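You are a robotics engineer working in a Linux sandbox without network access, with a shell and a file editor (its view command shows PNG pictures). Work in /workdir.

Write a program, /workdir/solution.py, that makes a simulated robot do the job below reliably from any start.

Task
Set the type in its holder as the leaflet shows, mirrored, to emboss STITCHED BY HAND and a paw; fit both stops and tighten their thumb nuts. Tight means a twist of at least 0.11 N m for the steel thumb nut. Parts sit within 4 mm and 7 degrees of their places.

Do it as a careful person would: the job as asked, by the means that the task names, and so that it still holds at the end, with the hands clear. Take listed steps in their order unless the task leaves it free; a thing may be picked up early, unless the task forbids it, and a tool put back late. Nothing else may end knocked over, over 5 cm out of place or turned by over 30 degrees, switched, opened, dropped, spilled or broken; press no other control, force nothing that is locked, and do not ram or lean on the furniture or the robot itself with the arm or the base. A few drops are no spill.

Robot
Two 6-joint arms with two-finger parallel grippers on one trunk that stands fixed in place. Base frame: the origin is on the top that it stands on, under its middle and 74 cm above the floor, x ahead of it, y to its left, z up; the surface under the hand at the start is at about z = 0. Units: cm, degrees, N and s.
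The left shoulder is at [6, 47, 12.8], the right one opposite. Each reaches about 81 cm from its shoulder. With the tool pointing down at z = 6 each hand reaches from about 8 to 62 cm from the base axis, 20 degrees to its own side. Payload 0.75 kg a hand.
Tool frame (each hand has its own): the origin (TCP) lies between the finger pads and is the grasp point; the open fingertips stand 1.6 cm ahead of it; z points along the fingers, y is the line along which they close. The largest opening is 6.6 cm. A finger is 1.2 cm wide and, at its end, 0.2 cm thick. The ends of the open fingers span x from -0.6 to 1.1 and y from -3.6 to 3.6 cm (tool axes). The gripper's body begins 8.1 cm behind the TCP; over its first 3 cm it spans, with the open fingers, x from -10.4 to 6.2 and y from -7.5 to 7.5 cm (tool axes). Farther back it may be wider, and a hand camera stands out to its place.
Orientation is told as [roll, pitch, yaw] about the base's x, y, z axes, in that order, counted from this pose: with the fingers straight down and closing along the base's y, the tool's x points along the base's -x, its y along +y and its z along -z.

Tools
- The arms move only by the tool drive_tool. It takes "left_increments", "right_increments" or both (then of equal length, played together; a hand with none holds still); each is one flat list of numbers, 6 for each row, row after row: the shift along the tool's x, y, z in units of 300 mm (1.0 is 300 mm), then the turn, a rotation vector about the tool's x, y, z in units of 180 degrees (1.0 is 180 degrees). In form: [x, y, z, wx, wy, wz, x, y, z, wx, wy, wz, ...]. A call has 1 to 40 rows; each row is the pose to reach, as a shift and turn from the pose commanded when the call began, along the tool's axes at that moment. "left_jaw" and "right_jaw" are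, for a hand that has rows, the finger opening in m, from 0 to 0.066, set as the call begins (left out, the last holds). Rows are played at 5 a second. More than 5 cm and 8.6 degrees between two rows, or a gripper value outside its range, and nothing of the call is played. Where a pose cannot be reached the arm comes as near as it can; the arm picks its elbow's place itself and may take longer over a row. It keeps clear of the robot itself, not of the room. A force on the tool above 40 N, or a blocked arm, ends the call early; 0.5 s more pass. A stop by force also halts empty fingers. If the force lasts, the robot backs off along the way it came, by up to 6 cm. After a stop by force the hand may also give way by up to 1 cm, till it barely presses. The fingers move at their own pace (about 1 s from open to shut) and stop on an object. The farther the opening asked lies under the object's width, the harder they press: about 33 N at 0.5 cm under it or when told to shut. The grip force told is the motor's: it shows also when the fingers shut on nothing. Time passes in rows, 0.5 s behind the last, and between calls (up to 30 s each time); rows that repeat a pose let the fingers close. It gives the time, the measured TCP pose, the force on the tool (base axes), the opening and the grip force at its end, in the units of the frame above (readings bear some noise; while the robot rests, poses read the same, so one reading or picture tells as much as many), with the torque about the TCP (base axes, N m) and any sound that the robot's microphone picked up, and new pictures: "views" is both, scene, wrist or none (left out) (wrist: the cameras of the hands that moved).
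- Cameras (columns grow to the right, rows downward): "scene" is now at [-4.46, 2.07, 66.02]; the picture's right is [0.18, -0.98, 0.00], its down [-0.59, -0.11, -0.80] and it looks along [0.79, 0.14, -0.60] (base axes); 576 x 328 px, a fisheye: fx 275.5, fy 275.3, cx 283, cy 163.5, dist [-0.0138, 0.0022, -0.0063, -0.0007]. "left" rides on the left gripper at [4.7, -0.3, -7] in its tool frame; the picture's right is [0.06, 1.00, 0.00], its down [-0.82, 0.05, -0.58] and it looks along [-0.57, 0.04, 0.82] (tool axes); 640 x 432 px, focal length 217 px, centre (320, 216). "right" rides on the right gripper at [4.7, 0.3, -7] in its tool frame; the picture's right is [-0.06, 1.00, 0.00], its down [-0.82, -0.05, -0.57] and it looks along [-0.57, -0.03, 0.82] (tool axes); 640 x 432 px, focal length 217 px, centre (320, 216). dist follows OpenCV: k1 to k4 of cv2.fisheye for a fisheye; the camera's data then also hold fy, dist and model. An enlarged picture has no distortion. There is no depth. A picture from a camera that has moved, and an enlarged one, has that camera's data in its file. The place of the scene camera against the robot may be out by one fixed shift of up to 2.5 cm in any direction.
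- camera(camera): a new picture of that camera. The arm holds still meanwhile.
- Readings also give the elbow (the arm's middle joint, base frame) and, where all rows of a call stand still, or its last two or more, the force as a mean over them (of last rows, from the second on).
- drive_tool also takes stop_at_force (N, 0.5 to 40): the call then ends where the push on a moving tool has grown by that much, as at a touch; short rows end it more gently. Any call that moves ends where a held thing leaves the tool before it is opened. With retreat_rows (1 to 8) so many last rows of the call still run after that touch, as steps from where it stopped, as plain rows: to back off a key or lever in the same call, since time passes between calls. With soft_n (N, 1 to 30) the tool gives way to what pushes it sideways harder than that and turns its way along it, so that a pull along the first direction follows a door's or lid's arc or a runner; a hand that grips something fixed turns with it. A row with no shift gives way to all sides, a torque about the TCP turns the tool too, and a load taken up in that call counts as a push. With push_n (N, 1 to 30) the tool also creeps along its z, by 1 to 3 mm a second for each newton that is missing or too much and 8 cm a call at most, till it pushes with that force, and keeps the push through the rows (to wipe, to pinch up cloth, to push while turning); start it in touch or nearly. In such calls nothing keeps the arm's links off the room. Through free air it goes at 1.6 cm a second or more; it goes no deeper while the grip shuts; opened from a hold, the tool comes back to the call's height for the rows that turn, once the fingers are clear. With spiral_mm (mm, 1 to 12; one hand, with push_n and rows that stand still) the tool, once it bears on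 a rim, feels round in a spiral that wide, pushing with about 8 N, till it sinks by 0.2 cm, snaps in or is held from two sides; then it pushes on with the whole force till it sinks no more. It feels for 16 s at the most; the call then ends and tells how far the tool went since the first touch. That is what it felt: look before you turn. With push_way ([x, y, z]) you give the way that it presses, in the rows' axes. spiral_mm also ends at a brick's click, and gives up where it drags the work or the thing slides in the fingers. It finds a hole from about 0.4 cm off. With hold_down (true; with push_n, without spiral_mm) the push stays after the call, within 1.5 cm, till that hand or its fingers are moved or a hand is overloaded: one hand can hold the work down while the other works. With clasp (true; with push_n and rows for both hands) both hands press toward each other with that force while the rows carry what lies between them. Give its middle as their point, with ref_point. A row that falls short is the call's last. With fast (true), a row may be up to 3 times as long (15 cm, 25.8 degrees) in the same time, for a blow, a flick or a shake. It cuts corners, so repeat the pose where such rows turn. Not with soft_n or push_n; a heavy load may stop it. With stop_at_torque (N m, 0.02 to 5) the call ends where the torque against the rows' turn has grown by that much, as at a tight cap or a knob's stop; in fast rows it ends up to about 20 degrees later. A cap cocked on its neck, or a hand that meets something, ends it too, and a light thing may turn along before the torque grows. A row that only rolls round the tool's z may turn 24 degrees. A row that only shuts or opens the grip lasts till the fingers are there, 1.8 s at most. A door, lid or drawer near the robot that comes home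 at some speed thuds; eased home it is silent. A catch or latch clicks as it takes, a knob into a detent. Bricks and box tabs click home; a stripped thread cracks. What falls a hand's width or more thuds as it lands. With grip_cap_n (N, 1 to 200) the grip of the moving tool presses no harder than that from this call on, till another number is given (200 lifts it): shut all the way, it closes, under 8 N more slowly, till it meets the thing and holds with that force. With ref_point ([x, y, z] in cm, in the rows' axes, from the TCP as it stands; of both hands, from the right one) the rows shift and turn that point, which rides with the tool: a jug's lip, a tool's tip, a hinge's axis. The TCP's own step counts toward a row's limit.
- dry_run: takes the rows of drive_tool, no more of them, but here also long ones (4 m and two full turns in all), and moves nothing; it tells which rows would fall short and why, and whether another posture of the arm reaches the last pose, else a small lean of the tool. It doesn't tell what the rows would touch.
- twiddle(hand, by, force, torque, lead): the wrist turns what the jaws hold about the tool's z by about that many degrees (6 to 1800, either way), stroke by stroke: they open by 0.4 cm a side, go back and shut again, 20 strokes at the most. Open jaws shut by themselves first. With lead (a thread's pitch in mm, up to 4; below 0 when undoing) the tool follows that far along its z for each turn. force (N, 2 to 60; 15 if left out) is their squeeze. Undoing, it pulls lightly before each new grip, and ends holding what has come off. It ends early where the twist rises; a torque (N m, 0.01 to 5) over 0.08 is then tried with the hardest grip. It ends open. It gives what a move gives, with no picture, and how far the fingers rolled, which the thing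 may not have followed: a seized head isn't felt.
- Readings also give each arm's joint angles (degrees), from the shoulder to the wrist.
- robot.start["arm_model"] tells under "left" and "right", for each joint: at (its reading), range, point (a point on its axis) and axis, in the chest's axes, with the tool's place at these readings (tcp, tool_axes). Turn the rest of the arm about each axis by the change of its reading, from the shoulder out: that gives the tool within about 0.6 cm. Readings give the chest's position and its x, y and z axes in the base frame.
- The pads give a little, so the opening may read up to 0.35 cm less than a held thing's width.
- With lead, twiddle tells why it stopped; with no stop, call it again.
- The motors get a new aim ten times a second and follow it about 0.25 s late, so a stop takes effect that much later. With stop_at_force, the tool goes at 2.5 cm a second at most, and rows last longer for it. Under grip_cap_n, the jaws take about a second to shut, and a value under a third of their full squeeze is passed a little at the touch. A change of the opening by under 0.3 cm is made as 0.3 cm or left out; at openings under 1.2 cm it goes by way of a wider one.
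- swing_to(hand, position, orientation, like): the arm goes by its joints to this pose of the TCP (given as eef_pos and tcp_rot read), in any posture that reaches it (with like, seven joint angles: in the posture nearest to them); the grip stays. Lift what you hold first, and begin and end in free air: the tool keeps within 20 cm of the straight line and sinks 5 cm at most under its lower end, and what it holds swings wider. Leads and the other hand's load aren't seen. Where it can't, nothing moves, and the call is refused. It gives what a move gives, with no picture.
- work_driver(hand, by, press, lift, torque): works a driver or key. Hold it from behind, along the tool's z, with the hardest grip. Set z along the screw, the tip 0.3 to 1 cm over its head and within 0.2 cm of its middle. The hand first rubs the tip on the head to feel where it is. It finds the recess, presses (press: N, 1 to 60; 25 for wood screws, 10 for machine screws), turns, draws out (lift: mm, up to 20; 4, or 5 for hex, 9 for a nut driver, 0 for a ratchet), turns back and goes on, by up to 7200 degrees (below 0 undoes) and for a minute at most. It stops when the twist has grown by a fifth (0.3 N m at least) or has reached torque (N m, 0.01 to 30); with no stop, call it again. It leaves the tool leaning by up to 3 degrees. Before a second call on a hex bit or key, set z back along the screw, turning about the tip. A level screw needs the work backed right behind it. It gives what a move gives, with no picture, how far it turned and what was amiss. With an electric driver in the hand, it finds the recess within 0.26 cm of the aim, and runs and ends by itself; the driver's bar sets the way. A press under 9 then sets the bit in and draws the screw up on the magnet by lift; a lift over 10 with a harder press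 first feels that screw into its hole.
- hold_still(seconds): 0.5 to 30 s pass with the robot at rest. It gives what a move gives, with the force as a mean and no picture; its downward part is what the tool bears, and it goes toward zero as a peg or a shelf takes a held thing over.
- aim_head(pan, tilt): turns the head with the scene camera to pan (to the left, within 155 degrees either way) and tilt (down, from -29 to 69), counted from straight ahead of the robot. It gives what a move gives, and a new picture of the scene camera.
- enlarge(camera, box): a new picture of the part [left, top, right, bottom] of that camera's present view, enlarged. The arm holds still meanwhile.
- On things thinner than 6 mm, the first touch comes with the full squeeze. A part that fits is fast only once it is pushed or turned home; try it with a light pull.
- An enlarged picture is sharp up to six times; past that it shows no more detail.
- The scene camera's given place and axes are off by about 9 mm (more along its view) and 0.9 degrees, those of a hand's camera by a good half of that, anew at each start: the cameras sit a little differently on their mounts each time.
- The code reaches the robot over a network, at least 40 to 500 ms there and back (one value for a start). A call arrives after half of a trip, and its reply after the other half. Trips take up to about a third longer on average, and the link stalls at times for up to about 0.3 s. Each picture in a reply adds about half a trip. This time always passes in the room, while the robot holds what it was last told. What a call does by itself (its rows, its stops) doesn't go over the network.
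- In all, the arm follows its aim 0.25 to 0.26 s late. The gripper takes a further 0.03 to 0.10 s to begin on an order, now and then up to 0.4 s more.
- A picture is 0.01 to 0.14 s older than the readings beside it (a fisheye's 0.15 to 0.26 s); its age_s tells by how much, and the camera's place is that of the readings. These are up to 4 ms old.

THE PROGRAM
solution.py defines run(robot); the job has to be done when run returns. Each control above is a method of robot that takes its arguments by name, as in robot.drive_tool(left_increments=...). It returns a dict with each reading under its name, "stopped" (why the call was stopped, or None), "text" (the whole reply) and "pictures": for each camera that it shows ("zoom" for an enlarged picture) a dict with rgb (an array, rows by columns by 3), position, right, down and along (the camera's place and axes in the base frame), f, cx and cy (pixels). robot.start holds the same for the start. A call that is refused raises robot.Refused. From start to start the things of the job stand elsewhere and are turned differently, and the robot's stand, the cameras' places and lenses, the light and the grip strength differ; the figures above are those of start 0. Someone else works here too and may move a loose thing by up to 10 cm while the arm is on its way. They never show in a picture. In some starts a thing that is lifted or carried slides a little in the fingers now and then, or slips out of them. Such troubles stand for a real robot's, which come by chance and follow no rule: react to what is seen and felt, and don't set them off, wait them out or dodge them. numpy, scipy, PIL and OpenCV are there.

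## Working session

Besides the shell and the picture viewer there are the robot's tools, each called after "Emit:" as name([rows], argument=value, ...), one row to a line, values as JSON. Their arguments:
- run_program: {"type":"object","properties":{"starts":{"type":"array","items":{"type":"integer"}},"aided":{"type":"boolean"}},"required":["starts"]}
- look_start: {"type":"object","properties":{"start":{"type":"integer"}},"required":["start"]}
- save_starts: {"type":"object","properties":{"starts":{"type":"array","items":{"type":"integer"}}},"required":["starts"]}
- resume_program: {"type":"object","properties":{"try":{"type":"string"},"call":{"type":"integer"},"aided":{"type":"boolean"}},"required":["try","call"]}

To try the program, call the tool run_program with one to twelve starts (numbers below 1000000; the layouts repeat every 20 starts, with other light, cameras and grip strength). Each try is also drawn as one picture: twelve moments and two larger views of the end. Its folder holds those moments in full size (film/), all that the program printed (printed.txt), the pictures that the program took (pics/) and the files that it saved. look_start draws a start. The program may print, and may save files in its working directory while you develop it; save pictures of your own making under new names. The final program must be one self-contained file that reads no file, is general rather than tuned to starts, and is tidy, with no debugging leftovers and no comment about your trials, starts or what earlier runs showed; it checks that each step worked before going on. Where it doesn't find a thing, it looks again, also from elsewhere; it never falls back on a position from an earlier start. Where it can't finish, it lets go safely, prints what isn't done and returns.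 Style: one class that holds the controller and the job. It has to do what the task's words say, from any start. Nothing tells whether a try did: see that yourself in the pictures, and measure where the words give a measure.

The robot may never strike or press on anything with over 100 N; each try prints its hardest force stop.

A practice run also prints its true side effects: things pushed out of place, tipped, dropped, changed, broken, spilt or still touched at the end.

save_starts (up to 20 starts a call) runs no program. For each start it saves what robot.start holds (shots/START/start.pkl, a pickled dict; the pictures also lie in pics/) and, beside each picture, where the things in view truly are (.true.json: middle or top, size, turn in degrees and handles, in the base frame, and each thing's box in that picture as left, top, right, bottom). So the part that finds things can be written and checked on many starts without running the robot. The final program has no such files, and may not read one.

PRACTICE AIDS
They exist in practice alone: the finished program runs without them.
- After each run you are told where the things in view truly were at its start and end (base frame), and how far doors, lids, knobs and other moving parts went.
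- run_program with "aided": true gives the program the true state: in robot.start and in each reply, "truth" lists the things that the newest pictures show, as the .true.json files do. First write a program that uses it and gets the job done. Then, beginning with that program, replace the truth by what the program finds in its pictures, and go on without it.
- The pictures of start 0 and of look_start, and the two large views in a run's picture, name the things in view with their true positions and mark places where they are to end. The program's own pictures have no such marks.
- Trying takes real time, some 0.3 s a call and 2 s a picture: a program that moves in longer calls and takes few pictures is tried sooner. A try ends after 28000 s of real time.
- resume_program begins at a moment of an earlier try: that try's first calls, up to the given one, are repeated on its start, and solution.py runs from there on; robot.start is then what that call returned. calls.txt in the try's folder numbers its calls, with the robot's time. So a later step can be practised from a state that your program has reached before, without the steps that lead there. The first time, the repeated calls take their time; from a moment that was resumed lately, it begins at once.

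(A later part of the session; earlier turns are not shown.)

```bash
cd /workdir && cat src/_head.py src/a_geom.py src/b_models.py
```

```text
"""Set STITCHED / BY HAND and a paw in the type holder, fit both stops and tighten their nuts.

Lengths are in cm and angles in degrees. A pose is a 4 x 4 matrix. A part's own frame has its
origin on its foot and z up; set in the holder, its x points to the end wall and y up the letters.
"""
from contextlib import suppress
from functools import lru_cache
from itertools import product
from types import SimpleNamespace as Record

import cv2
import numpy as np
from scipy.optimize import least_squares
from scipy.spatial import ConvexHull
from scipy.spatial.transform import Rotation


# ---------------------------------------------------------------- rigid motions

def pose(rot=None, at=(0, 0, 0)):
    m = np.eye(4)
    if rot is not None:
        m[:3, :3] = rot
    m[:3, 3] = at
    return m


def shift(x=0., y=0., z=0.):
    return pose(at=(x, y, z))


def twist(v):
    """The pose given by a shift and a rotation vector in radians."""
    return pose(cv2.Rodrigues(np.array(v[3:], float))[0], v[:3])


def untwist(m):
    return np.r_[m[:3, 3], Rotation.from_matrix(m[:3, :3]).as_rotvec()]


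def turn(axis, degrees):
    return twist(np.eye(6)[3 + 'xyz'.index(axis)] * np.radians(degrees))


def inverse(m):
    return pose(m[:3, :3].T, -m[:3, :3].T @ m[:3, 3])


def carry(m, points):
    return np.asarray(points) @ m[:3, :3].T + m[:3, 3]


def heading(m):
    return np.degrees(np.arctan2(m[1, 0] - m[0, 1], m[0, 0] + m[1, 1]))


def level(m, height=0.):
    """The pose that stands upright at this height, with the same place and heading."""
    return shift(*m[:2, 3], height) @ turn('z', heading(m))


def lean(m):
    return np.degrees(np.arccos(np.clip(m[2, 2], -1, 1)))


def spread(xy, z, tilt, yaw, where=np.eye(4)):
    """Covariance of a pose in its own axes, from deviations in the bench's axes."""
    axes = np.kron(np.eye(2), where[:3, :3])
    return axes.T @ np.diag(np.r_[xy, xy, z, np.radians([tilt, tilt, yaw])] ** 2) @ axes


def box(xs, ys, zs):
    return [(x, y, z) for x in xs for y in ys for z in zs]


def ring(x, y, z, radius, count=24):
    angles = np.arange(count) * 2 * np.pi / count
    return [(x + radius * np.cos(a), y + radius * np.sin(a), z) for a in angles]


DOWN = turn('y', 180)


# ---------------------------------------------------------------- edge models

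def model(bodies, outlines=()):
    """Convex bodies, and closed lines on level faces, as short edges with their two faces."""
    edges, hulls = [], []
    for body in bodies:
        hull = ConvexHull(body)
        planes = hull.equations
        hulls.append(np.unique(planes.round(6), axis=0))
        for i, (triangle, others) in enumerate(zip(hull.simplices, hull.neighbors)):
            for k, j in enumerate(others):
                if j > i and planes[i, :3] @ planes[j, :3] < .9999:
                    sharp = planes[i, :3] @ planes[j, :3] < .87
                    edges.append((*hull.points[np.delete(triangle, k)], planes[[i, j]], sharp))
    for line, up in outlines:
        line = np.array(line, float)
        faces = np.array([[0, 0, up, -up * line[0, 2]]] * 2)
        edges += [(a, b, faces, True) for a, b in zip(line, np.roll(line, -1, 0))]
    pieces = []
    for a, b, faces, sharp in edges:
        n = int(np.ceil(np.linalg.norm(b - a) / .8))
        pieces += [(a + (b - a) * k / n, (b - a) / n, faces, sharp) for k in range(n)]
    start, run, faces, sharp = map(np.array, zip(*pieces))
    corners = np.vstack(bodies)
    return Record(start=start, run=run, faces=faces, sharp=sharp, hulls=hulls, bodies=bodies, corners=corners,
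                  middle=(corners.min(0) + corners.max(0)) / 2, size=np.ptp(corners, axis=0))


def project(view, points):
    """Pixels of points given in the camera's frame."""
    return points[..., :2] / points[..., 2:] * view.f + view.centre


def hidden(points, eye, hulls):
    """Which points have one of the convex bodies between them and the eye."""
    covered = np.zeros(len(points), bool)
    for planes in hulls:
        near = points @ planes[:, :3].T + planes[:, 3] + .004
        far = planes[:, :3] @ eye + planes[:, 3] + .004
        cut = near / np.where(near == far, 1e-9, near - far)
        enter = np.where((near > 0) & (far <= 0), cut, 0).max(1)
        leave = np.where((near <= 0) & (far > 0), cut, 1).min(1)
        covered |= (enter < leave) & ~((near > 0) & (far > 0)).any(1)
    return covered


def visible_edges(view, shape, where, covers=(), step=10):
    """Points along the edges in sight: place in the model, pixel, direction, length in pixels."""
    seen = inverse(view.camera) @ where
    eye = inverse(seen)[:3, 3]
    front = shape.faces[..., :3] @ eye + shape.faces[..., 3] > 0
    ends = carry(seen, [shape.start, shape.start + shape.run])
    use = (front.any(1) != front.all(1)) | (front.all(1) & shape.sharp)
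    use &= ends[..., 2].min(0) > 1.5
    a, b = project(view, ends[:, use])
    length = np.linalg.norm(b - a, axis=1) + 1e-9
    count = np.clip(np.round(length / step), 1, 30).astype(int)
    edge = np.repeat(np.arange(len(count)), count)
    part = (np.arange(len(edge)) - (np.cumsum(count) - count)[edge] + .5) / count[edge]
    points = shape.start[use][edge] + part[:, None] * shape.run[use][edge]
    pixels = project(view, carry(seen, points))
    keep = ((pixels > 3) & (pixels < np.array(view.rgb.shape[1::-1]) - 3)).all(1)
    keep[keep] = ~hidden(points[keep], eye, shape.hulls)
    for other, place in covers:
        into = inverse(place) @ where
        keep[keep] = ~hidden(carry(into, points[keep]), carry(into, eye), other.hulls)
    edge = edge[keep]
    return points[keep], pixels[keep], ((b - a) / length[:, None])[edge], (length / count)[edge]


def edge_peaks(view, pixels, along, length, reach, blur):
    """The five strongest steps in colour across each edge point: offsets and strengths."""
    if blur not in view.blurred:
        view.blurred[blur] = cv2.GaussianBlur(np.log(view.rgb + np.float32(25)), (0, 0), blur)
    across = along[:, ::-1] * [-1, 1]
    grid = (pixels[:, None, None] - .5
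            + np.arange(-reach - 1, reach + 2)[:, None, None] * across[:, None, None]
            + np.linspace(-.35, .35, 3)[:, None] * (along * length[:, None])[:, None, None])
    grid = grid.reshape(len(pixels), -1, 2).astype(np.float32)
    tone = cv2.remap(view.blurred[blur], grid, None, cv2.INTER_LINEAR, None, cv2.BORDER_REPLICATE)
    tone = tone.reshape(len(pixels), -1, 3, 3).mean(2)
    slope = (tone[:, 2:] - tone[:, :-2]) / 2
    slope = np.sqrt(slope.mean(2) ** 2 + 3 * slope.var(2)) * blur
    a, b, c = slope[:, :-2], slope[:, 1:-1], slope[:, 2:]
    peak = np.where((b > a) & (b >= c), b, 0)
    best = np.argsort(-peak, 1)[:, :5]
    a, b, c, peak = (np.take_along_axis(v, best, 1) for v in (a, b, c, peak))
    offset = best + 1 - reach + np.clip((a - c) / (2 * (a - 2 * b + c) - 1e-9), -.5, .5)
    return offset, peak ** 2 / (peak ** 2 + .02 ** 2), across


def fit(view, shape, guess, prior, covers=(), reach=.4, tries=24):
    """Lay a model's edges on those of a picture, searching `reach` cm round the guess."""
    stiffness = np.linalg.inv(prior)
    where, found = guess, Record(pose=guess, cover=0., support=0., cov=prior, count=0)
    random, widest = np.random.default_rng(0), None
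    for stage in range(3):
        points, pixels, along, length = visible_edges(view, shape, where, covers)
        if len(points) < 8:
            break
        seen = inverse(view.camera) @ where
        local = carry(seen, points)
        widest = widest or np.clip(reach * view.f / np.median(local[:, 2]), 5, 70)
        window = int(widest * (4 / widest) ** (stage / 2) + .5)
        sharpness = max(1., window / 7)
        offset, strength, across = edge_peaks(
            view, pixels, along, length, window, max(1, int(sharpness / 2)))
        pull = np.c_[across, -(across * local[:, :2]).sum(1) / local[:, 2]]
        pull = (pull * view.f / local[:, 2:]) @ seen[:3, :3]
        pull = np.c_[pull, np.cross(points, pull)]
        share = np.minimum(length / 10, 1) / 3
        moved = untwist(inverse(guess) @ where)
        scatter = np.linalg.inv(stiffness + pull.T @ pull / len(pull) / (window / 2.5) ** 2)
        moves = random.normal(size=(tries // (1 + 2 * stage) + 1, 6)) @ np.linalg.cholesky(scatter).T
        moves[0] = 0
        outer = (pull[:, :, None] * pull[:, None]).reshape(-1, 36)
        for sigma in [*np.geomspace(max(window / 3, sharpness), sharpness, 7), sharpness]:
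            miss = offset - (moves @ pull.T)[..., None]
            match = strength * np.exp(-miss ** 2 / (2 * sigma ** 2))
            total = match.sum(2)
            weight = share * total / (total + .3) / sigma ** 2
            normal = (weight @ outer).reshape(-1, 6, 6) + stiffness
            drive = (weight * (match * miss).sum(2) / (total + 1e-9)) @ pull
            moves += np.linalg.solve(normal, (drive - (moves + moved) @ stiffness)[..., None])[..., 0]
        match = match.max(2)
        strain = (((moves + moved) @ stiffness) * (moves + moved)).sum(1)
        k = np.argmax(np.log1p(match / .3) @ share - strain / 2)
        where = where @ twist(moves[k])
        found = Record(pose=where, cover=match[k] @ share / share.sum(), support=match[k] @ share,
                       cov=np.linalg.inv(normal[k]), count=len(points))
    return found


def search(view, shape, guesses, prior, covers=(), reach=.4, tries=24):
    """The best of the fits from several guesses."""
    return max((fit(view, shape, guess, prior, covers, reach, tries) for guess in guesses),
               key=lambda found: found.cover)


def rectify(view, plane, half, scale):
    """The picture as it falls on a pose's x-y plane, `half` cm each way, `scale` pixels a cm."""
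    seen = inverse(view.camera) @ plane
    size = np.round(2 * scale * np.array(half)).astype(int)
    lens = np.array([[view.f, 0, view.centre[0] - .5], [0, view.f, view.centre[1] - .5], [0, 0, 1]])
    grid = np.array([[1, 0, (1 - size[0]) / 2], [0, 1, (1 - size[1]) / 2], [0, 0, scale]])
    fine = int(np.clip(view.f / seen[2, 3] / scale + .5, 1, 5))
    finer = np.array([[1, 0, (1 - fine) / 2], [0, 1, (1 - fine) / 2], [0, 0, fine]])
    flat = cv2.warpPerspective(view.rgb, lens @ seen[:3, [0, 1, 3]] @ grid @ finer,
                               tuple(size * fine), flags=cv2.INTER_LINEAR | cv2.WARP_INVERSE_MAP)
    return cv2.resize(flat, tuple(size), interpolation=cv2.INTER_AREA)


def on_plane(view, pixels, height):
    """Where the rays through these pixels meet a level plane."""
    pixels = np.atleast_2d(pixels)
    rays = np.c_[(pixels - view.centre) / view.f, np.ones(len(pixels))] @ view.camera[:3, :3].T
    eye = view.camera[:3, 3]
    return eye + rays * (height - eye[2]) / np.minimum(rays[:, 2:], -1e-3)


def depth(shape, where, points):
    """How far the nearest of the points lies outside a model; below zero it is inside."""
    local = carry(inverse(where), points)
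    return min((local @ planes[:, :3].T + planes[:, 3]).max(1).min() for planes in shape.hulls)


def separation(a, where_a, b, where_b):
    """How far two models are apart at least; below zero they overlap."""
    def beyond(corners, planes):
        return (corners @ planes[:, :3].T + planes[:, 3]).min(0).max()

    def gap(mine, my_planes, theirs, their_planes):
        moved = carry(into, mine)
        rough = max(beyond(moved, their_planes), beyond(carry(back, theirs), my_planes))
        if not -.9 < rough < .4:
            return rough
        return ConvexHull((moved[:, None] - theirs).reshape(-1, 3), qhull_options='QJ').equations[:, 3].max()

    into, back = inverse(where_b) @ where_a, inverse(where_a) @ where_b
    return min(gap(*one, *other) for one, other in product(zip(a.bodies, a.hulls), zip(b.bodies, b.hulls)))


def distance(a, b):
    """The distance between two points as seen from above."""
    return np.hypot(a[0] - b[0], a[1] - b[1])


def around(things, point, reach):
    """Those of the things, each a model with its pose, that may come within reach of a point."""
    return [(shape, where) for shape, where in things
            if distance(carry(where, shape.middle), point) < reach + np.linalg.norm(shape.size) / 2]


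# ---------------------------------------------------------------- the things of the job

ROWS = ((2.2, ('S', 'T', 'I', 'T', 'C', 'H', 'E', 'D')),
        (-2.2, ('B', 'Y', 'space', 'H', 'A', 'N', 'D', 'paw')))
WIDTHS = dict(S=1.5, T=1.5, I=1.0, C=1.6, H=1.6, E=1.4, D=1.6, B=1.4, Y=1.5, A=1.6, N=1.6,
              paw=1.6, space=.8)
# The mirrored letters as they stand on the type, in tenths of a mm; a bar parts two outlines.
LETTERS = dict(
    S='-33,-72 -53,-57 -61,-38 -61,-24 -56,-10 -37,7 6,18 17,23 24,30 25,41 17,50 -1,53 -21,48 '
      '-30,34 -57,39 -54,51 -43,65 -28,73 -3,76 30,71 47,58 53,47 54,25 41,4 26,-5 -21,-18 '
      '-29,-25 -31,-34 -27,-45 -12,-51 9,-51 19,-48 28,-40 33,-30 60,-35 58,-47 45,-63 27,-73 0,-76',
    T='-14,-75 -14,51 -60,51 -60,75 60,75 60,51 14,51 14,-75',
    I='-16,-75 -16,75 16,75 16,-75',
    C='-23,-73 -49,-58 -64,-33 -40,-23 -31,-39 -18,-48 -3,-51 18,-45 29,-33 36,-12 36,11 31,31 '
      '20,45 -3,52 -22,47 -38,28 -63,35 -52,56 -36,69 -16,75 10,75 36,66 52,51 60,37 65,15 '
      '65,-14 57,-41 37,-64 13,-74',
    H='-65,-75 -65,75 -33,75 -33,15 33,15 33,75 65,75 65,-75 33,-75 33,-11 -33,-11 -33,-75',
    E='-55,-75 -55,-51 27,-51 27,-12 -45,-12 -45,12 27,12 27,50 -51,50 -51,75 55,75 55,-75',
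    D='-36,-63 -56,-40 -64,-16 -64,19 -52,47 -34,64 -15,72 2,75 65,75 65,-75 -5,-75 | '
      '-5,-49 10,-51 34,-51 34,50 5,50 -10,46 -25,34 -34,5 -31,-21 -21,-39',
    B='-37,-68 -50,-55 -56,-36 -54,-18 -42,-2 -28,4 -39,12 -46,22 -48,46 -34,68 -15,75 55,75 '
      '55,-75 -13,-75 | -19,23 -4,15 29,15 29,52 -3,52 -19,45 -22,33 | '
      '-25,-44 -7,-51 29,-51 29,-8 -2,-8 -20,-12 -29,-27',
    Y='-14,-75 -14,-14 -60,75 -31,75 0,13 31,75 60,75 14,-14 14,-75',
    A='-65,-75 -17,75 17,75 65,-75 37,-75 24,-37 -24,-37 -37,-75 | 18,-12 0,49 -18,-12',
    N='-65,-75 -65,75 -37,75 -37,-38 28,75 65,75 65,-75 37,-75 37,38 -28,-75')
PAW = ((0, -.3, .39), (-.2, .5, .17), (.2, .5, .17), (-.51, .15, .16), (.51, .15, .16))
GLYPHS = [*LETTERS, 'paw']
PLAIN = (1.0, 1.4, 1.5, 1.6)  # a piece of type whose letter is out of sight goes by its width
SHOULDER, FACE, SPACE_TOP, STOP_TOP, NUT_TOP = 2.15, 2.3, 1.9, .95, 1.12  # heights over a part's foot
BED, RAIL_TOP, STUD_TOP, BOARD_TOP = .8, 1.6, 2.7, .8                     # heights over the mat
WALL, STUD = 8.14, -7.19                                                  # along the holder
TIP = 1.6                                                                 # from the tool to the fingertips


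def slug(width, height):
    """The body of a piece of type, with its bevelled foot."""
    x = width / 2
    return box((-x, x), (-1, 1), (.15, height)) + box((.1 - x, x - .1), (-.9, .9), (0,))


def glyph(kind):
    if kind == 'paw':
        return [np.array(ring(x, y, FACE, radius, 12)) for x, y, radius in PAW]
    return [np.array([[*map(int, point.split(',')), 100 * FACE] for point in line.split()]) / 100
            for line in LETTERS[kind].split('|')]


def part_models():
    shapes = {kind: model([slug(WIDTHS[kind], SHOULDER)], [(line, 1) for line in glyph(kind)])
              for kind in GLYPHS}
    shapes.update({width: model([slug(width, SHOULDER)]) for width in PLAIN})
    shapes['space'] = model([slug(WIDTHS['space'], SPACE_TOP)])
    side = [(-.99, .52), (-.93, .74), (-.77, .9), (-.55, .96), (3.31, .96), (3.38, .89)]
    shapes['stop'] = model([[(x, k * y, z) for x, y in side for k in (-1, 1) for z in (0, STOP_TOP)]],
                           [(ring(0, 0, z, .345, 16), up) for z, up in ((0, -1), (STOP_TOP, 1))])
    profile = ((0, .94), (.07, 1.01), (NUT_TOP - .07, 1.01), (NUT_TOP, .94))
    shapes['nut'] = model([[point for z, radius in profile for point in ring(0, 0, z, radius)]],
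                          [(ring(0, 0, z, .435), up) for z, up in ((0, -1), (NUT_TOP, 1))])
    return shapes


def holder_model():
    length, width = 9.33, 4.58
    bodies = [box((-length, length), (-width, width), (0, BED)),
              box((WALL, length), (-width, width), (BED, RAIL_TOP))]
    for a, b in ((-width, -3.24), (-1.16, 1.16), (3.24, width)):
        bodies.append(box((-4.5, WALL), (a, b), (BED, RAIL_TOP - .2))
                      + box((-4.5, WALL), (a + .11, b - .11), (RAIL_TOP,)))
    for y, _ in ROWS:
        bodies.append(ring(STUD, y, BED, .3, 16) + ring(STUD, y, STUD_TOP - .09, .3, 16)
                      + ring(STUD, y, STUD_TOP, .21, 16))
    return model(bodies)


def finger_section(gap, rise, side):
    """The corners of a finger's cross-section, `rise` above its tip, in the tool's frame."""
    return box((-.25 - .363 * rise, .75 + .187 * rise),
               (side * (gap / 2 + .1 * rise), side * (gap / 2 + .157 + .468 * rise)), (TIP - rise,))


def finger_model(gap):
    """Both fingers; only the edges near their tips are straight enough to be fitted."""
    shape = model([finger_section(gap, 0, side) + finger_section(gap, 7, side) for side in (-1, 1)])
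    tips = shape.start[:, 2] + shape.run[:, 2] / 2 > TIP - 3
    shape.start, shape.run, shape.faces = shape.start[tips], shape.run[tips], shape.faces[tips]
    shape.sharp = np.zeros(tips.sum(), bool)
    return shape


@lru_cache
def gripper_model(gap):
    """The fingers, and with a margin round them their rail, the camera and its counterpart."""
    return model([finger_section(gap, 0, side) + finger_section(gap, 7, side) for side in (-1, 1)]
                 + [box((-3.5, 3.5), (-8.2, 8.2), (-7.4, -20)), box((0, 6.5), (-3, 3), (-6.6, -12)),
                    box((-10.8, 0), (-3.2, 3.2), (-9.6, -14))])


PARTS = part_models()
HOLDER = holder_model()
BOARD = model([box((-13.5, 13.5), (-12.5, 12.5), (0, BOARD_TOP))])
LEAFLET = model([box((0, 18), (-21.3, 21.3), (0,)) + box((17,), (-21.3, 21.3), (33,))])
TRUNK = model([ring(0, 0, 0, 6, 12) + ring(0, 0, 60, 6, 12)]
              + [ring(6, y, 0, 11, 8) + box((-8, 14), (y - 9, y + 9), (0, 20)) for y in (-47, 47)])
MAT_HUES = (-.19, -.17)
BENCH, BENCH_HALF, CHART_SCALE = np.array([35., 0.]), np.array([25., 56.]), 5
```

```bash
cd /workdir && cat src/b2_see.py src/b3_know.py src/b4_hold.py
```

```text
# ---------------------------------------------------------------- colours

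def hues(rgb, cast=0.):
    """Red and blue against green, as logarithms, less the camera's colour cast."""
    tone = np.log(cv2.GaussianBlur(rgb, (0, 0), .8) + np.float32(5))
    return np.moveaxis(tone[..., ::2] - tone[..., 1:2] - np.float32(cast), 2, 0)


def colour_cast(rgb):
    """What a camera adds to the hues, judged by the green mat."""
    red, blue = hues(rgb)[:, rgb.max(2) > 60]
    mat = (red < np.percentile(red, 10) + .1) & (blue < .1)
    return np.median([red[mat], blue[mat]], axis=1) - MAT_HUES


def chart(views, height, judge):
    """A map of the bench at a height: the mean over the pictures of a verdict on the hues."""
    total = count = 0
    for view in views:
        flat = rectify(view, shift(*BENCH, height), BENCH_HALF, CHART_SCALE)
        seen = cv2.erode((flat.max(2) > 60).astype(np.uint8), np.ones((3, 3)))
        total, count = total + seen * judge(*hues(flat, view.cast)), count + seen
    return (total / np.maximum(count, 1)).astype(np.float32)


def best_rectangle(evidence, size, yaws):
    """The level pose of the rectangle that gathers the most evidence on a chart."""
    reach = int(np.hypot(*size) / 2 * CHART_SCALE) + 1
    y, x = np.mgrid[-reach:reach + 1, -reach:reach + 1] / CHART_SCALE
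    options = []
    for yaw in yaws:
        c, s = np.cos(np.radians(yaw)), np.sin(np.radians(yaw))
        inside = np.minimum(size[0] / 2 - abs(c * x + s * y), size[1] / 2 - abs(c * y - s * x))
        kernel = np.clip(inside * CHART_SCALE + .5, 0, 1)
        _, score, _, at = cv2.minMaxLoc(cv2.filter2D(evidence, -1, kernel, borderType=0))
        options.append((score, yaw, at))
    _, yaw, at = max(options)
    return shift(*(np.add(at, .5) / CHART_SCALE + BENCH - BENCH_HALF)) @ turn('z', yaw)


def outline(view, corners):
    """The convex outline that these points have in a picture."""
    local = carry(inverse(view.camera), corners)
    local[:, 2] = np.maximum(local[:, 2], 1)
    return cv2.convexHull(project(view, local).astype(np.float32))[:, 0]


def blank(mask, view, corners, margin):
    """Clear a mask where a convex thing shows, and `margin` pixels round it."""
    line = [np.round(outline(view, corners) - .5).astype(np.int32)]
    cv2.fillPoly(mask, line, 0)
    cv2.polylines(mask, line, True, 0, 2 * int(margin) + 1)


def metal(view):
    """Which pixels are neither mat nor wood."""
    red, blue = hues(view.rgb, view.cast)
    light = cv2.GaussianBlur(view.rgb, (0, 0), .8)
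    mat = (red < -.1) & (blue > -.45) & (blue < .03)
    wood = (red > .06) & (blue > -.55) & (blue < -.15)
    wood &= light[..., 0] > .45 * np.percentile(light[..., 0], 90)
    glare = (light[..., 0] > 247) & (light[..., 2] < 250) & (blue > -.55)
    return (~(mat | wood | glare)).astype(np.uint8)


def strike_out(mask, view, things, margin):
    """Clear a mask where known things show, but for what is brass or blue on the grey holder."""
    blue = hues(view.rgb, view.cast)[1]
    for shape, where in things:
        spared = mask & ((blue < -.6) | (blue > .12)) if shape is HOLDER else 0
        for body in shape.bodies:
            blank(mask, view, carry(where, body), margin)
        mask |= spared


# ---------------------------------------------------------------- telling the parts apart

def stencil(kind, yaw):
    """A piece of type from above, a pixel a mm: its bright letter, and the face round it."""
    x = WIDTHS[kind] / 2 - .05
    layers = []
    for lines in (glyph(kind), [[(x, .95, 0), (-x, .95, 0), (-x, -.95, 0), (x, -.95, 0)]]):
        fine = np.zeros((108, 108), np.float32)
        lines = [np.round(carry(turn('z', yaw), line)[:, :2] * 640 + 856).astype(np.int32) for line in lines]
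        cv2.fillPoly(fine, lines, 1, shift=4)
        layers.append(cv2.resize(fine, (27, 27), interpolation=cv2.INTER_AREA))
    ink, face = cv2.GaussianBlur(layers[0], (0, 0), .7).ravel(), (layers[1] > .6).ravel()
    ink = face * (ink - ink[face].mean())
    return ink / np.linalg.norm(ink), face / face.sum()


STENCIL_KEYS = [(kind, yaw) for kind in GLYPHS for yaw in range(0, 360, 6)]
STENCILS = np.float32([stencil(*key) for key in STENCIL_KEYS]).transpose(1, 2, 0)


def letter_guesses(view, plane):
    """The likeliest letters whose face lies near a pose: likeness, kind and pose."""
    flat = cv2.GaussianBlur(rectify(view, plane, (2.55, 2.55), 10)[..., 0].astype(np.float32), (0, 0), .6)
    patches = np.lib.stride_tricks.sliding_window_view(flat, (27, 27)).reshape(-1, 27 * 27)
    ink, face = STENCILS
    variance = patches ** 2 @ face - (patches @ face) ** 2
    likeness = patches @ ink / np.sqrt((np.maximum(variance, 0) + 25) * (face > 0).sum(0))
    best = likeness.max(0).reshape(len(GLYPHS), -1)
    guesses = []
    for k in np.argsort(-best.max(1))[:3]:
        key = k * best.shape[1] + best[k].argmax()
        kind, yaw = STENCIL_KEYS[key]
        row, column = divmod(likeness[:, key].argmax(), 25)
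        place = shift((column - 12) / 10, (row - 12) / 10, -FACE)
        guesses.append((best[k].max(), kind, plane @ place @ turn('z', yaw)))
    return guesses


def attitudes(kind):
    """Ways in which a part may lie, as rotations; in groups, the first leaning, the others resting."""
    abouts = {'stop': range(0, 360, 45), 'nut': [0]}.get(kind, (0, 45, 90))
    angles = range(15, 91, 15) if kind in ('stop', 'nut') else range(60 if kind in PLAIN else 15, 181, 15)
    tips = [(about, angle) for about in abouts for angle in angles if angle < 180 or about == 0]
    tips += [(0, 0)] * (kind not in PLAIN)
    resting = [[(about, angle)] for about, angle in tips if about % 90 == 0 and angle % 90 == 0]
    leaning = [tip for tip in tips if [tip] not in resting]
    return [np.array([(turn('z', yaw) @ turn('x', angle) @ turn('z', about))[:3, :3]
                      for about, angle in group for yaw in range(0, 360, 8)])
            for group in [leaning] + resting]


ATTITUDES = {kind: attitudes(kind) for kind in PARTS if kind not in GLYPHS}


def disc(size):
    return cv2.getStructuringElement(cv2.MORPH_ELLIPSE, (int(size) | 1,) * 2)


def blob(mask, pixel, size):
    """The patch of a mask that lies nearest to a pixel, rid of lines thinner than `size`."""
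    mask = cv2.morphologyEx(mask.astype(np.uint8), cv2.MORPH_OPEN, disc(size))
    lines = cv2.findContours(mask, cv2.RETR_EXTERNAL, cv2.CHAIN_APPROX_NONE)[0]
    lines = [line for line in lines if cv2.contourArea(line) > 4 * size ** 2]
    nearness = [cv2.pointPolygonTest(line, tuple(map(float, pixel)), True) for line in lines]
    return lines[np.argmax(nearness)][:, 0] + .5 if lines and max(nearness) > -3 * size else None


def outline_guesses(view, line, kind, ground):
    """Poses in which a part would have this outline: misfit, kind, pose and whether it rests."""
    shape, eye = PARTS[kind], view.camera[:3, 3]
    middle = on_plane(view, line.mean(0), ground + .9)[0] - eye
    rays = on_plane(view, line, ground) - eye
    rim = rays * (middle @ middle / (rays @ middle))[:, None] - middle
    across = np.array(ring(0, 0, 0, 1))[:, :2] @ np.linalg.svd(middle[None])[2][1:]
    guesses = []
    for group, turns in enumerate(ATTITUDES[kind]):
        corners = (shape.corners - shape.middle) @ turns.transpose(0, 2, 1)
        miss = (rim @ across.T).max(0) - (corners @ across.T).max(1)
        slide = miss @ across * 2 / len(across)
        misfit = np.sqrt(((miss - slide @ across.T) ** 2).mean(1))
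        for _ in range(30 if kind == 'nut' else 4 if group else 6):
            k = misfit.argmin()
            if np.isfinite(misfit[k]):
                way = middle + slide[k]
                place = eye + way * (ground - corners[k, :, 2].min() - eye[2]) / way[2]
                guesses.append((misfit[k], kind, pose(turns[k], place - turns[k] @ shape.middle), group > 0))
            agreement = (turns * turns[k]).sum(1)
            misfit[(abs(agreement[:, 2]) if kind == 'nut' else agreement.mean(1)) > .93] = np.inf
    return guesses


def overlap(view, line, corners):
    """How well a thing's outline and a patch's agree, from 0 to 1."""
    a, b = cv2.convexHull(line.astype(np.float32)), outline(view, corners)
    both = cv2.intersectConvexConvex(a, b)[0]
    return both / (cv2.contourArea(a) + cv2.contourArea(b) - both)


def letter_options(view, point, covers):
    """The letters that may stand at a point, upright or leaning, with their scores."""
    for likeness, kind, guess in letter_guesses(view, shift(*point) @ shift(z=FACE / 2)):
        for yaw in () if likeness < .6 else (0, 180) if kind in 'SH' else (0,):
            start = guess @ turn('z', yaw)
            tipped = [start @ shift(z=FACE) @ turn(axis, angle) @ shift(z=-FACE)
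                      for axis in 'xy' for angle in (-20, 20)]
            for rests, starts in ((True, [start]), (False, tipped)):
                found = search(view, PARTS[kind], starts, spread(.3, .5, 1 if rests else 12, 5), covers, .3)
                yield Record(kind=kind, pose=found.pose, rests=rests,
                             score=found.cover + .12 * rests + likeness - .8)


def tippings(view, part, ground):
    """Poses in which a part leans each way from this one, on the ground and along the same line of sight."""
    middle, ray = shift(*centre(part)), centre(part) - view.camera[:3, 3]
    for yaw in range(0, 360, 30):
        where = middle @ turn('z', yaw) @ turn('x', 18) @ turn('z', -yaw) @ inverse(middle) @ part.pose
        foot = carry(where, PARTS[part.kind].corners)[:, 2].min()
        yield shift(*ray * (ground - foot) / ray[2]) @ where


def plain_outline(view, point, covers):
    """By the colour at a point: the kinds that may lie there, their outline and how far to trust it."""
    pixel = project(view, carry(inverse(view.camera), point))
    size = .35 * view.f / np.linalg.norm(point - view.camera[:3, 3])
    red, blue = hues(cv2.GaussianBlur(view.rgb, (0, 0), 1.2), view.cast)
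    steel = (abs(red) < .1) & (blue > -.2) & (view.rgb[..., 1] > .55 * np.median(view.rgb[..., 1]))
    if blob(blue > .15, pixel, size) is not None:
        kinds, mask, trust = ['stop'], metal(view), 1
    elif blob(blue < -.7, pixel, size) is not None:
        kinds, mask, trust = ['space', *PLAIN], np.uint8(blue < np.where(red < .03, -.35, -.49)), 2.5
    elif blob(steel, pixel, size) is not None:
        kinds, mask, trust = ['nut'], metal(view), .5
    else:
        return [], None, 0
    strike_out(mask, view, covers, size / 4)
    if kinds == ['nut']:  # some of its facets mirror the lamps or the bench
        mask = cv2.morphologyEx(cv2.medianBlur(mask, 3), cv2.MORPH_CLOSE, disc(1.2 * size))
    return kinds, blob(mask, pixel, size), trust


def plain_options(view, point, grounds, covers):
    """The parts that show no letter and may lie at a point, with their scores."""
    def rate(kind, guess, rests):
        found = fit(view, PARTS[kind], guess, spread(.3, .15, 1 if rests else 12, 6, guess), covers, .4)
        corners = carry(found.pose, PARTS[kind].corners)
        afloat = abs(corners[:, 2].min() - carry(guess, PARTS[kind].corners)[:, 2].min())
        score = found.cover + trust * (overlap(view, line, corners) - .9) - .6 * max(afloat - .25, 0)
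        score += .12 * rests + .25 * (kind == 'nut')
        return Record(kind=kind, pose=found.pose, rests=rests, score=score)

    kinds, line, trust = plain_outline(view, point, covers)
    if line is None:
        return []
    guesses = [guess for kind, ground in product(kinds, grounds)
               for guess in outline_guesses(view, line, kind, ground) if guess[3] or ground == min(grounds)]
    guesses.sort(key=lambda guess: guess[0] - .05 * guess[3])
    options = [rate(*guess[1:]) for guess in guesses[:40]]
    best = max(options, key=lambda option: option.score)
    if best.score < .9:
        options += [rate(best.kind, guess, False) for guess in tippings(view, best, min(grounds))]
    return options


def recognise(view, point, grounds, things):
    """The part that a close-up shows at a point, with its pose and a score; None if there is none."""
    point = on_plane(view, project(view, carry(inverse(view.camera), point)), np.mean(grounds) + 1)[0]
    covers = [(shape, where) for shape, where in things if shape is not BOARD]
    known = [carry(where, shape.middle) for shape, where in covers]
    options = [option for option in letter_options(view, point, covers)
               if all(distance(centre(option), other) > .6 for other in known)]
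    if max([option.score for option in options], default=0) < .8:
        options += plain_options(view, point, grounds, covers)
    for option in options:
        option.score -= .2 * (not option.rests and not propped(option, things))
    return max(options, key=lambda option: option.score, default=None)


def read_side(view, guess, covers):
    """The letter on a lying piece of type that is taken to be in this pose; None if it shows none."""
    options = []
    for likeness, kind, start in letter_guesses(view, guess @ shift(z=FACE)):
        if likeness > .5:
            found = fit(view, PARTS[kind], start, spread(.3, .3, 4, 6, start), covers, .4)
            options.append(Record(kind=kind, pose=found.pose, rests=True, score=found.cover + likeness - .6))
    options = [option for option in options if option.score > .7]
    return max(options, key=lambda option: option.score, default=None)


def shows_letter(view, kind, where):
    """Whether the letter of a piece of type is to be read where it would be in this pose."""
    return any(other == kind and likeness > .8
               for likeness, other, _ in letter_guesses(view, where @ shift(z=FACE)))


def spun(kind, axis, angle):
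    """A turn of a part about its middle."""
    middle = shift(*PARTS[kind].middle)
    return middle @ turn(axis, angle) @ inverse(middle)


def centre(part):
    return carry(part.pose, PARTS[part.kind].middle)


def find_foot(view, part, covers):
    """Turn the space's pose so that its bevelled foot is where the picture shows it."""
    turns = [part.pose @ spun(part.kind, 'x', angle) for angle in range(0, 360, 90)]
    fits = [fit(view, PARTS[part.kind], where, spread(.15, .2, 2, 2, where), covers, .25) for where in turns]
    part.pose = max(fits, key=lambda found: found.cover).pose


def propped(part, things):
    """Whether a part touches one of these things that it could lean on."""
    shape = PARTS[part.kind]
    foot = carry(part.pose, shape.corners)[:, 2].min()
    return any(carry(where, other.corners)[:, 2].max() > foot + .15
               and separation(shape, part.pose, other, where) < .45 for other, where in things)


def nut_by_edges(view, point, covers):
    """The fit of a nut that shows its bore near a point, judged by edges alone; None if there is none."""
    def facing(where):
        return abs((inverse(view.camera) @ where)[:3, 2] @ local) > .45 * np.linalg.norm(local)

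    shape, local = PARTS['nut'], carry(inverse(view.camera), point)
    middle, scale = project(view, local), view.f / local[2]
    down, right = np.gradient(cv2.GaussianBlur(np.log(view.rgb[..., 1] + np.float32(25)), (0, 0), 1))
    ridges = cv2.GaussianBlur(np.dstack([down ** 2 - right ** 2, -2 * down * right])
                              / (down ** 2 + right ** 2 + .02 ** 2)[..., None], (0, 0), .04 * scale)
    mask = np.ones(down.shape, np.uint8)
    strike_out(mask, view, covers, .3 * scale)
    reach, guesses = int(2.2 * scale), []
    for where in filter(facing, (pose(rot, point - rot @ shape.middle)
                                 for rot in np.vstack(ATTITUDES['nut'])[::3])):
        _, pixels, along, _ = visible_edges(view, shape, where, step=3)
        kernel, (x, y) = np.zeros((2 * reach + 1, 2 * reach + 1, 2), np.float32), along.T
        column, row = np.round(pixels - middle + reach).astype(int).T
        kernel[row, column] = np.c_[x * x - y * y, 2 * x * y] / np.sqrt(len(pixels))
        match = sum(cv2.filter2D(ridges[..., k], -1, kernel[..., k]) for k in (0, 1))
        _, score, _, pixel = cv2.minMaxLoc(match, mask)
        guesses.append((-score, shift(*on_plane(view, pixel, point[2])[0] - point) @ where))
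    fits = [fit(view, shape, where, spread(.3, .7, 12, 12, where), covers, .4, 60)
            for _, where in sorted(guesses, key=lambda guess: guess[0])[:20]]
    return max((found for found in fits if facing(found.pose) and found.cover > .6),
               key=lambda found: found.cover, default=None)


def grounded(part):
    """A part's pose with its lowest corner on the mat or on a board, if it is about at that height."""
    foot = carry(part.pose, PARTS[part.kind].corners)[:, 2].min()
    return shift(z=(BOARD_TOP * (foot > BOARD_TOP / 2) - foot) * (foot < 1.15)) @ part.pose


# ---------------------------------------------------------------- ways to hold a part

def layout():
    """The places in the holder, in the order in which the leaflet fills them."""
    places = []
    for y, row in ROWS:
        ends = WALL - np.cumsum([WIDTHS[kind] for kind in row])
        places += [(kind, shift(end + WIDTHS[kind] / 2, y, BED)) for kind, end in zip(row, ends)]
    for kind, z in (('stop', BED), ('nut', BED + STOP_TOP)):
        places += [(kind, shift(STUD, y, z)) for y, _ in ROWS]
    return [Record(kind=kind, pose=where, found=None, done=False, twist=0.) for kind, where in places]


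def twins(kind):
    """The turns that leave an upright part as it was."""
    step = 30 if kind == 'nut' else 180 if kind in ('I', 'N', 'space') else 360
    return [turn('z', yaw) for yaw in range(0, 360, step)]


def setting_grips(kind):
    """Poses of the hand on a part that leave the fingers room at the part's place."""
    if kind == 'nut':
        return [twin @ shift(z=.35 + TIP) @ DOWN for twin in twins(kind)]
    if kind == 'stop':
        return [shift(1.2, 0, .35 + TIP) @ turn('z', yaw) @ shift(.25) @ DOWN for yaw in (0, 180)]
    edges = ((180, 1.1), (0, .8))[:1 if kind == 'space' else 2]
    return [shift(WIDTHS[kind] / 2 - edge, 0, 1.15 + TIP) @ turn('z', yaw) @ DOWN for yaw, edge in edges]


def other_grips(part):
    """Poses of the hand on a part that close across its sides: upright, leaning, and at last off centre."""
    shape, down, grips = PARTS[part.kind], -part.pose[2, :3], []
    axes = [turn('z', yaw)[:3, 0] for yaw in range(0, 360, 30 if part.kind == 'nut' else 90)]
    axes.sort(key=lambda axis: np.ptp(shape.corners @ axis) > 3)
    axes = [axis for axis in [*axes, np.array([0, 0, 1]), np.array([0, 0, -1])] if abs(axis @ down) < .6]
    sinkings = [sunk for sunk in (.25, 0, -.25, -.5) if np.ptp(shape.corners @ down) / 2 + sunk > .15]
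    stances = [(tilt, 0) for tilt in (0, 15, -15, 30, -30, 43, -43, 47, -47)]
    stances += [(0, .45), (0, -.45)] * (part.kind != 'nut')
    for (tilt, aside), sunk, axis in product(stances, sinkings, axes):
        across = np.cross(axis, down) / np.linalg.norm(np.cross(axis, down))
        grips.append(pose(np.c_[across, axis, np.cross(across, axis)], shape.middle)
                     @ turn('y', tilt) @ shift(aside - .25, 0, sunk - TIP))
    return grips


def girth(kind, grip):
    """The width of a part between the fingers."""
    return np.ptp(PARTS[kind].corners @ grip[:3, 1])


def disorder(kind, where):
    """How many quarter turns a part is from standing upright."""
    quarters = round(lean(where) / 90)
    return quarters % 2 if kind == 'stop' else quarters


def resting_poses(kind):
    """The ways in which a part can rest on a top at its origin, the upright ones first."""
    poses = []
    for axis, angle in (('x', 0), ('x', 90), ('x', -90), ('y', 90), ('y', -90), ('x', 180)):
        corners = carry(turn(axis, angle), PARTS[kind].corners)
        poses.append(shift(*-corners.mean(0)[:2], -corners[:, 2].min()) @ turn(axis, angle))
    return sorted(poses, key=lambda where: disorder(kind, where))
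```

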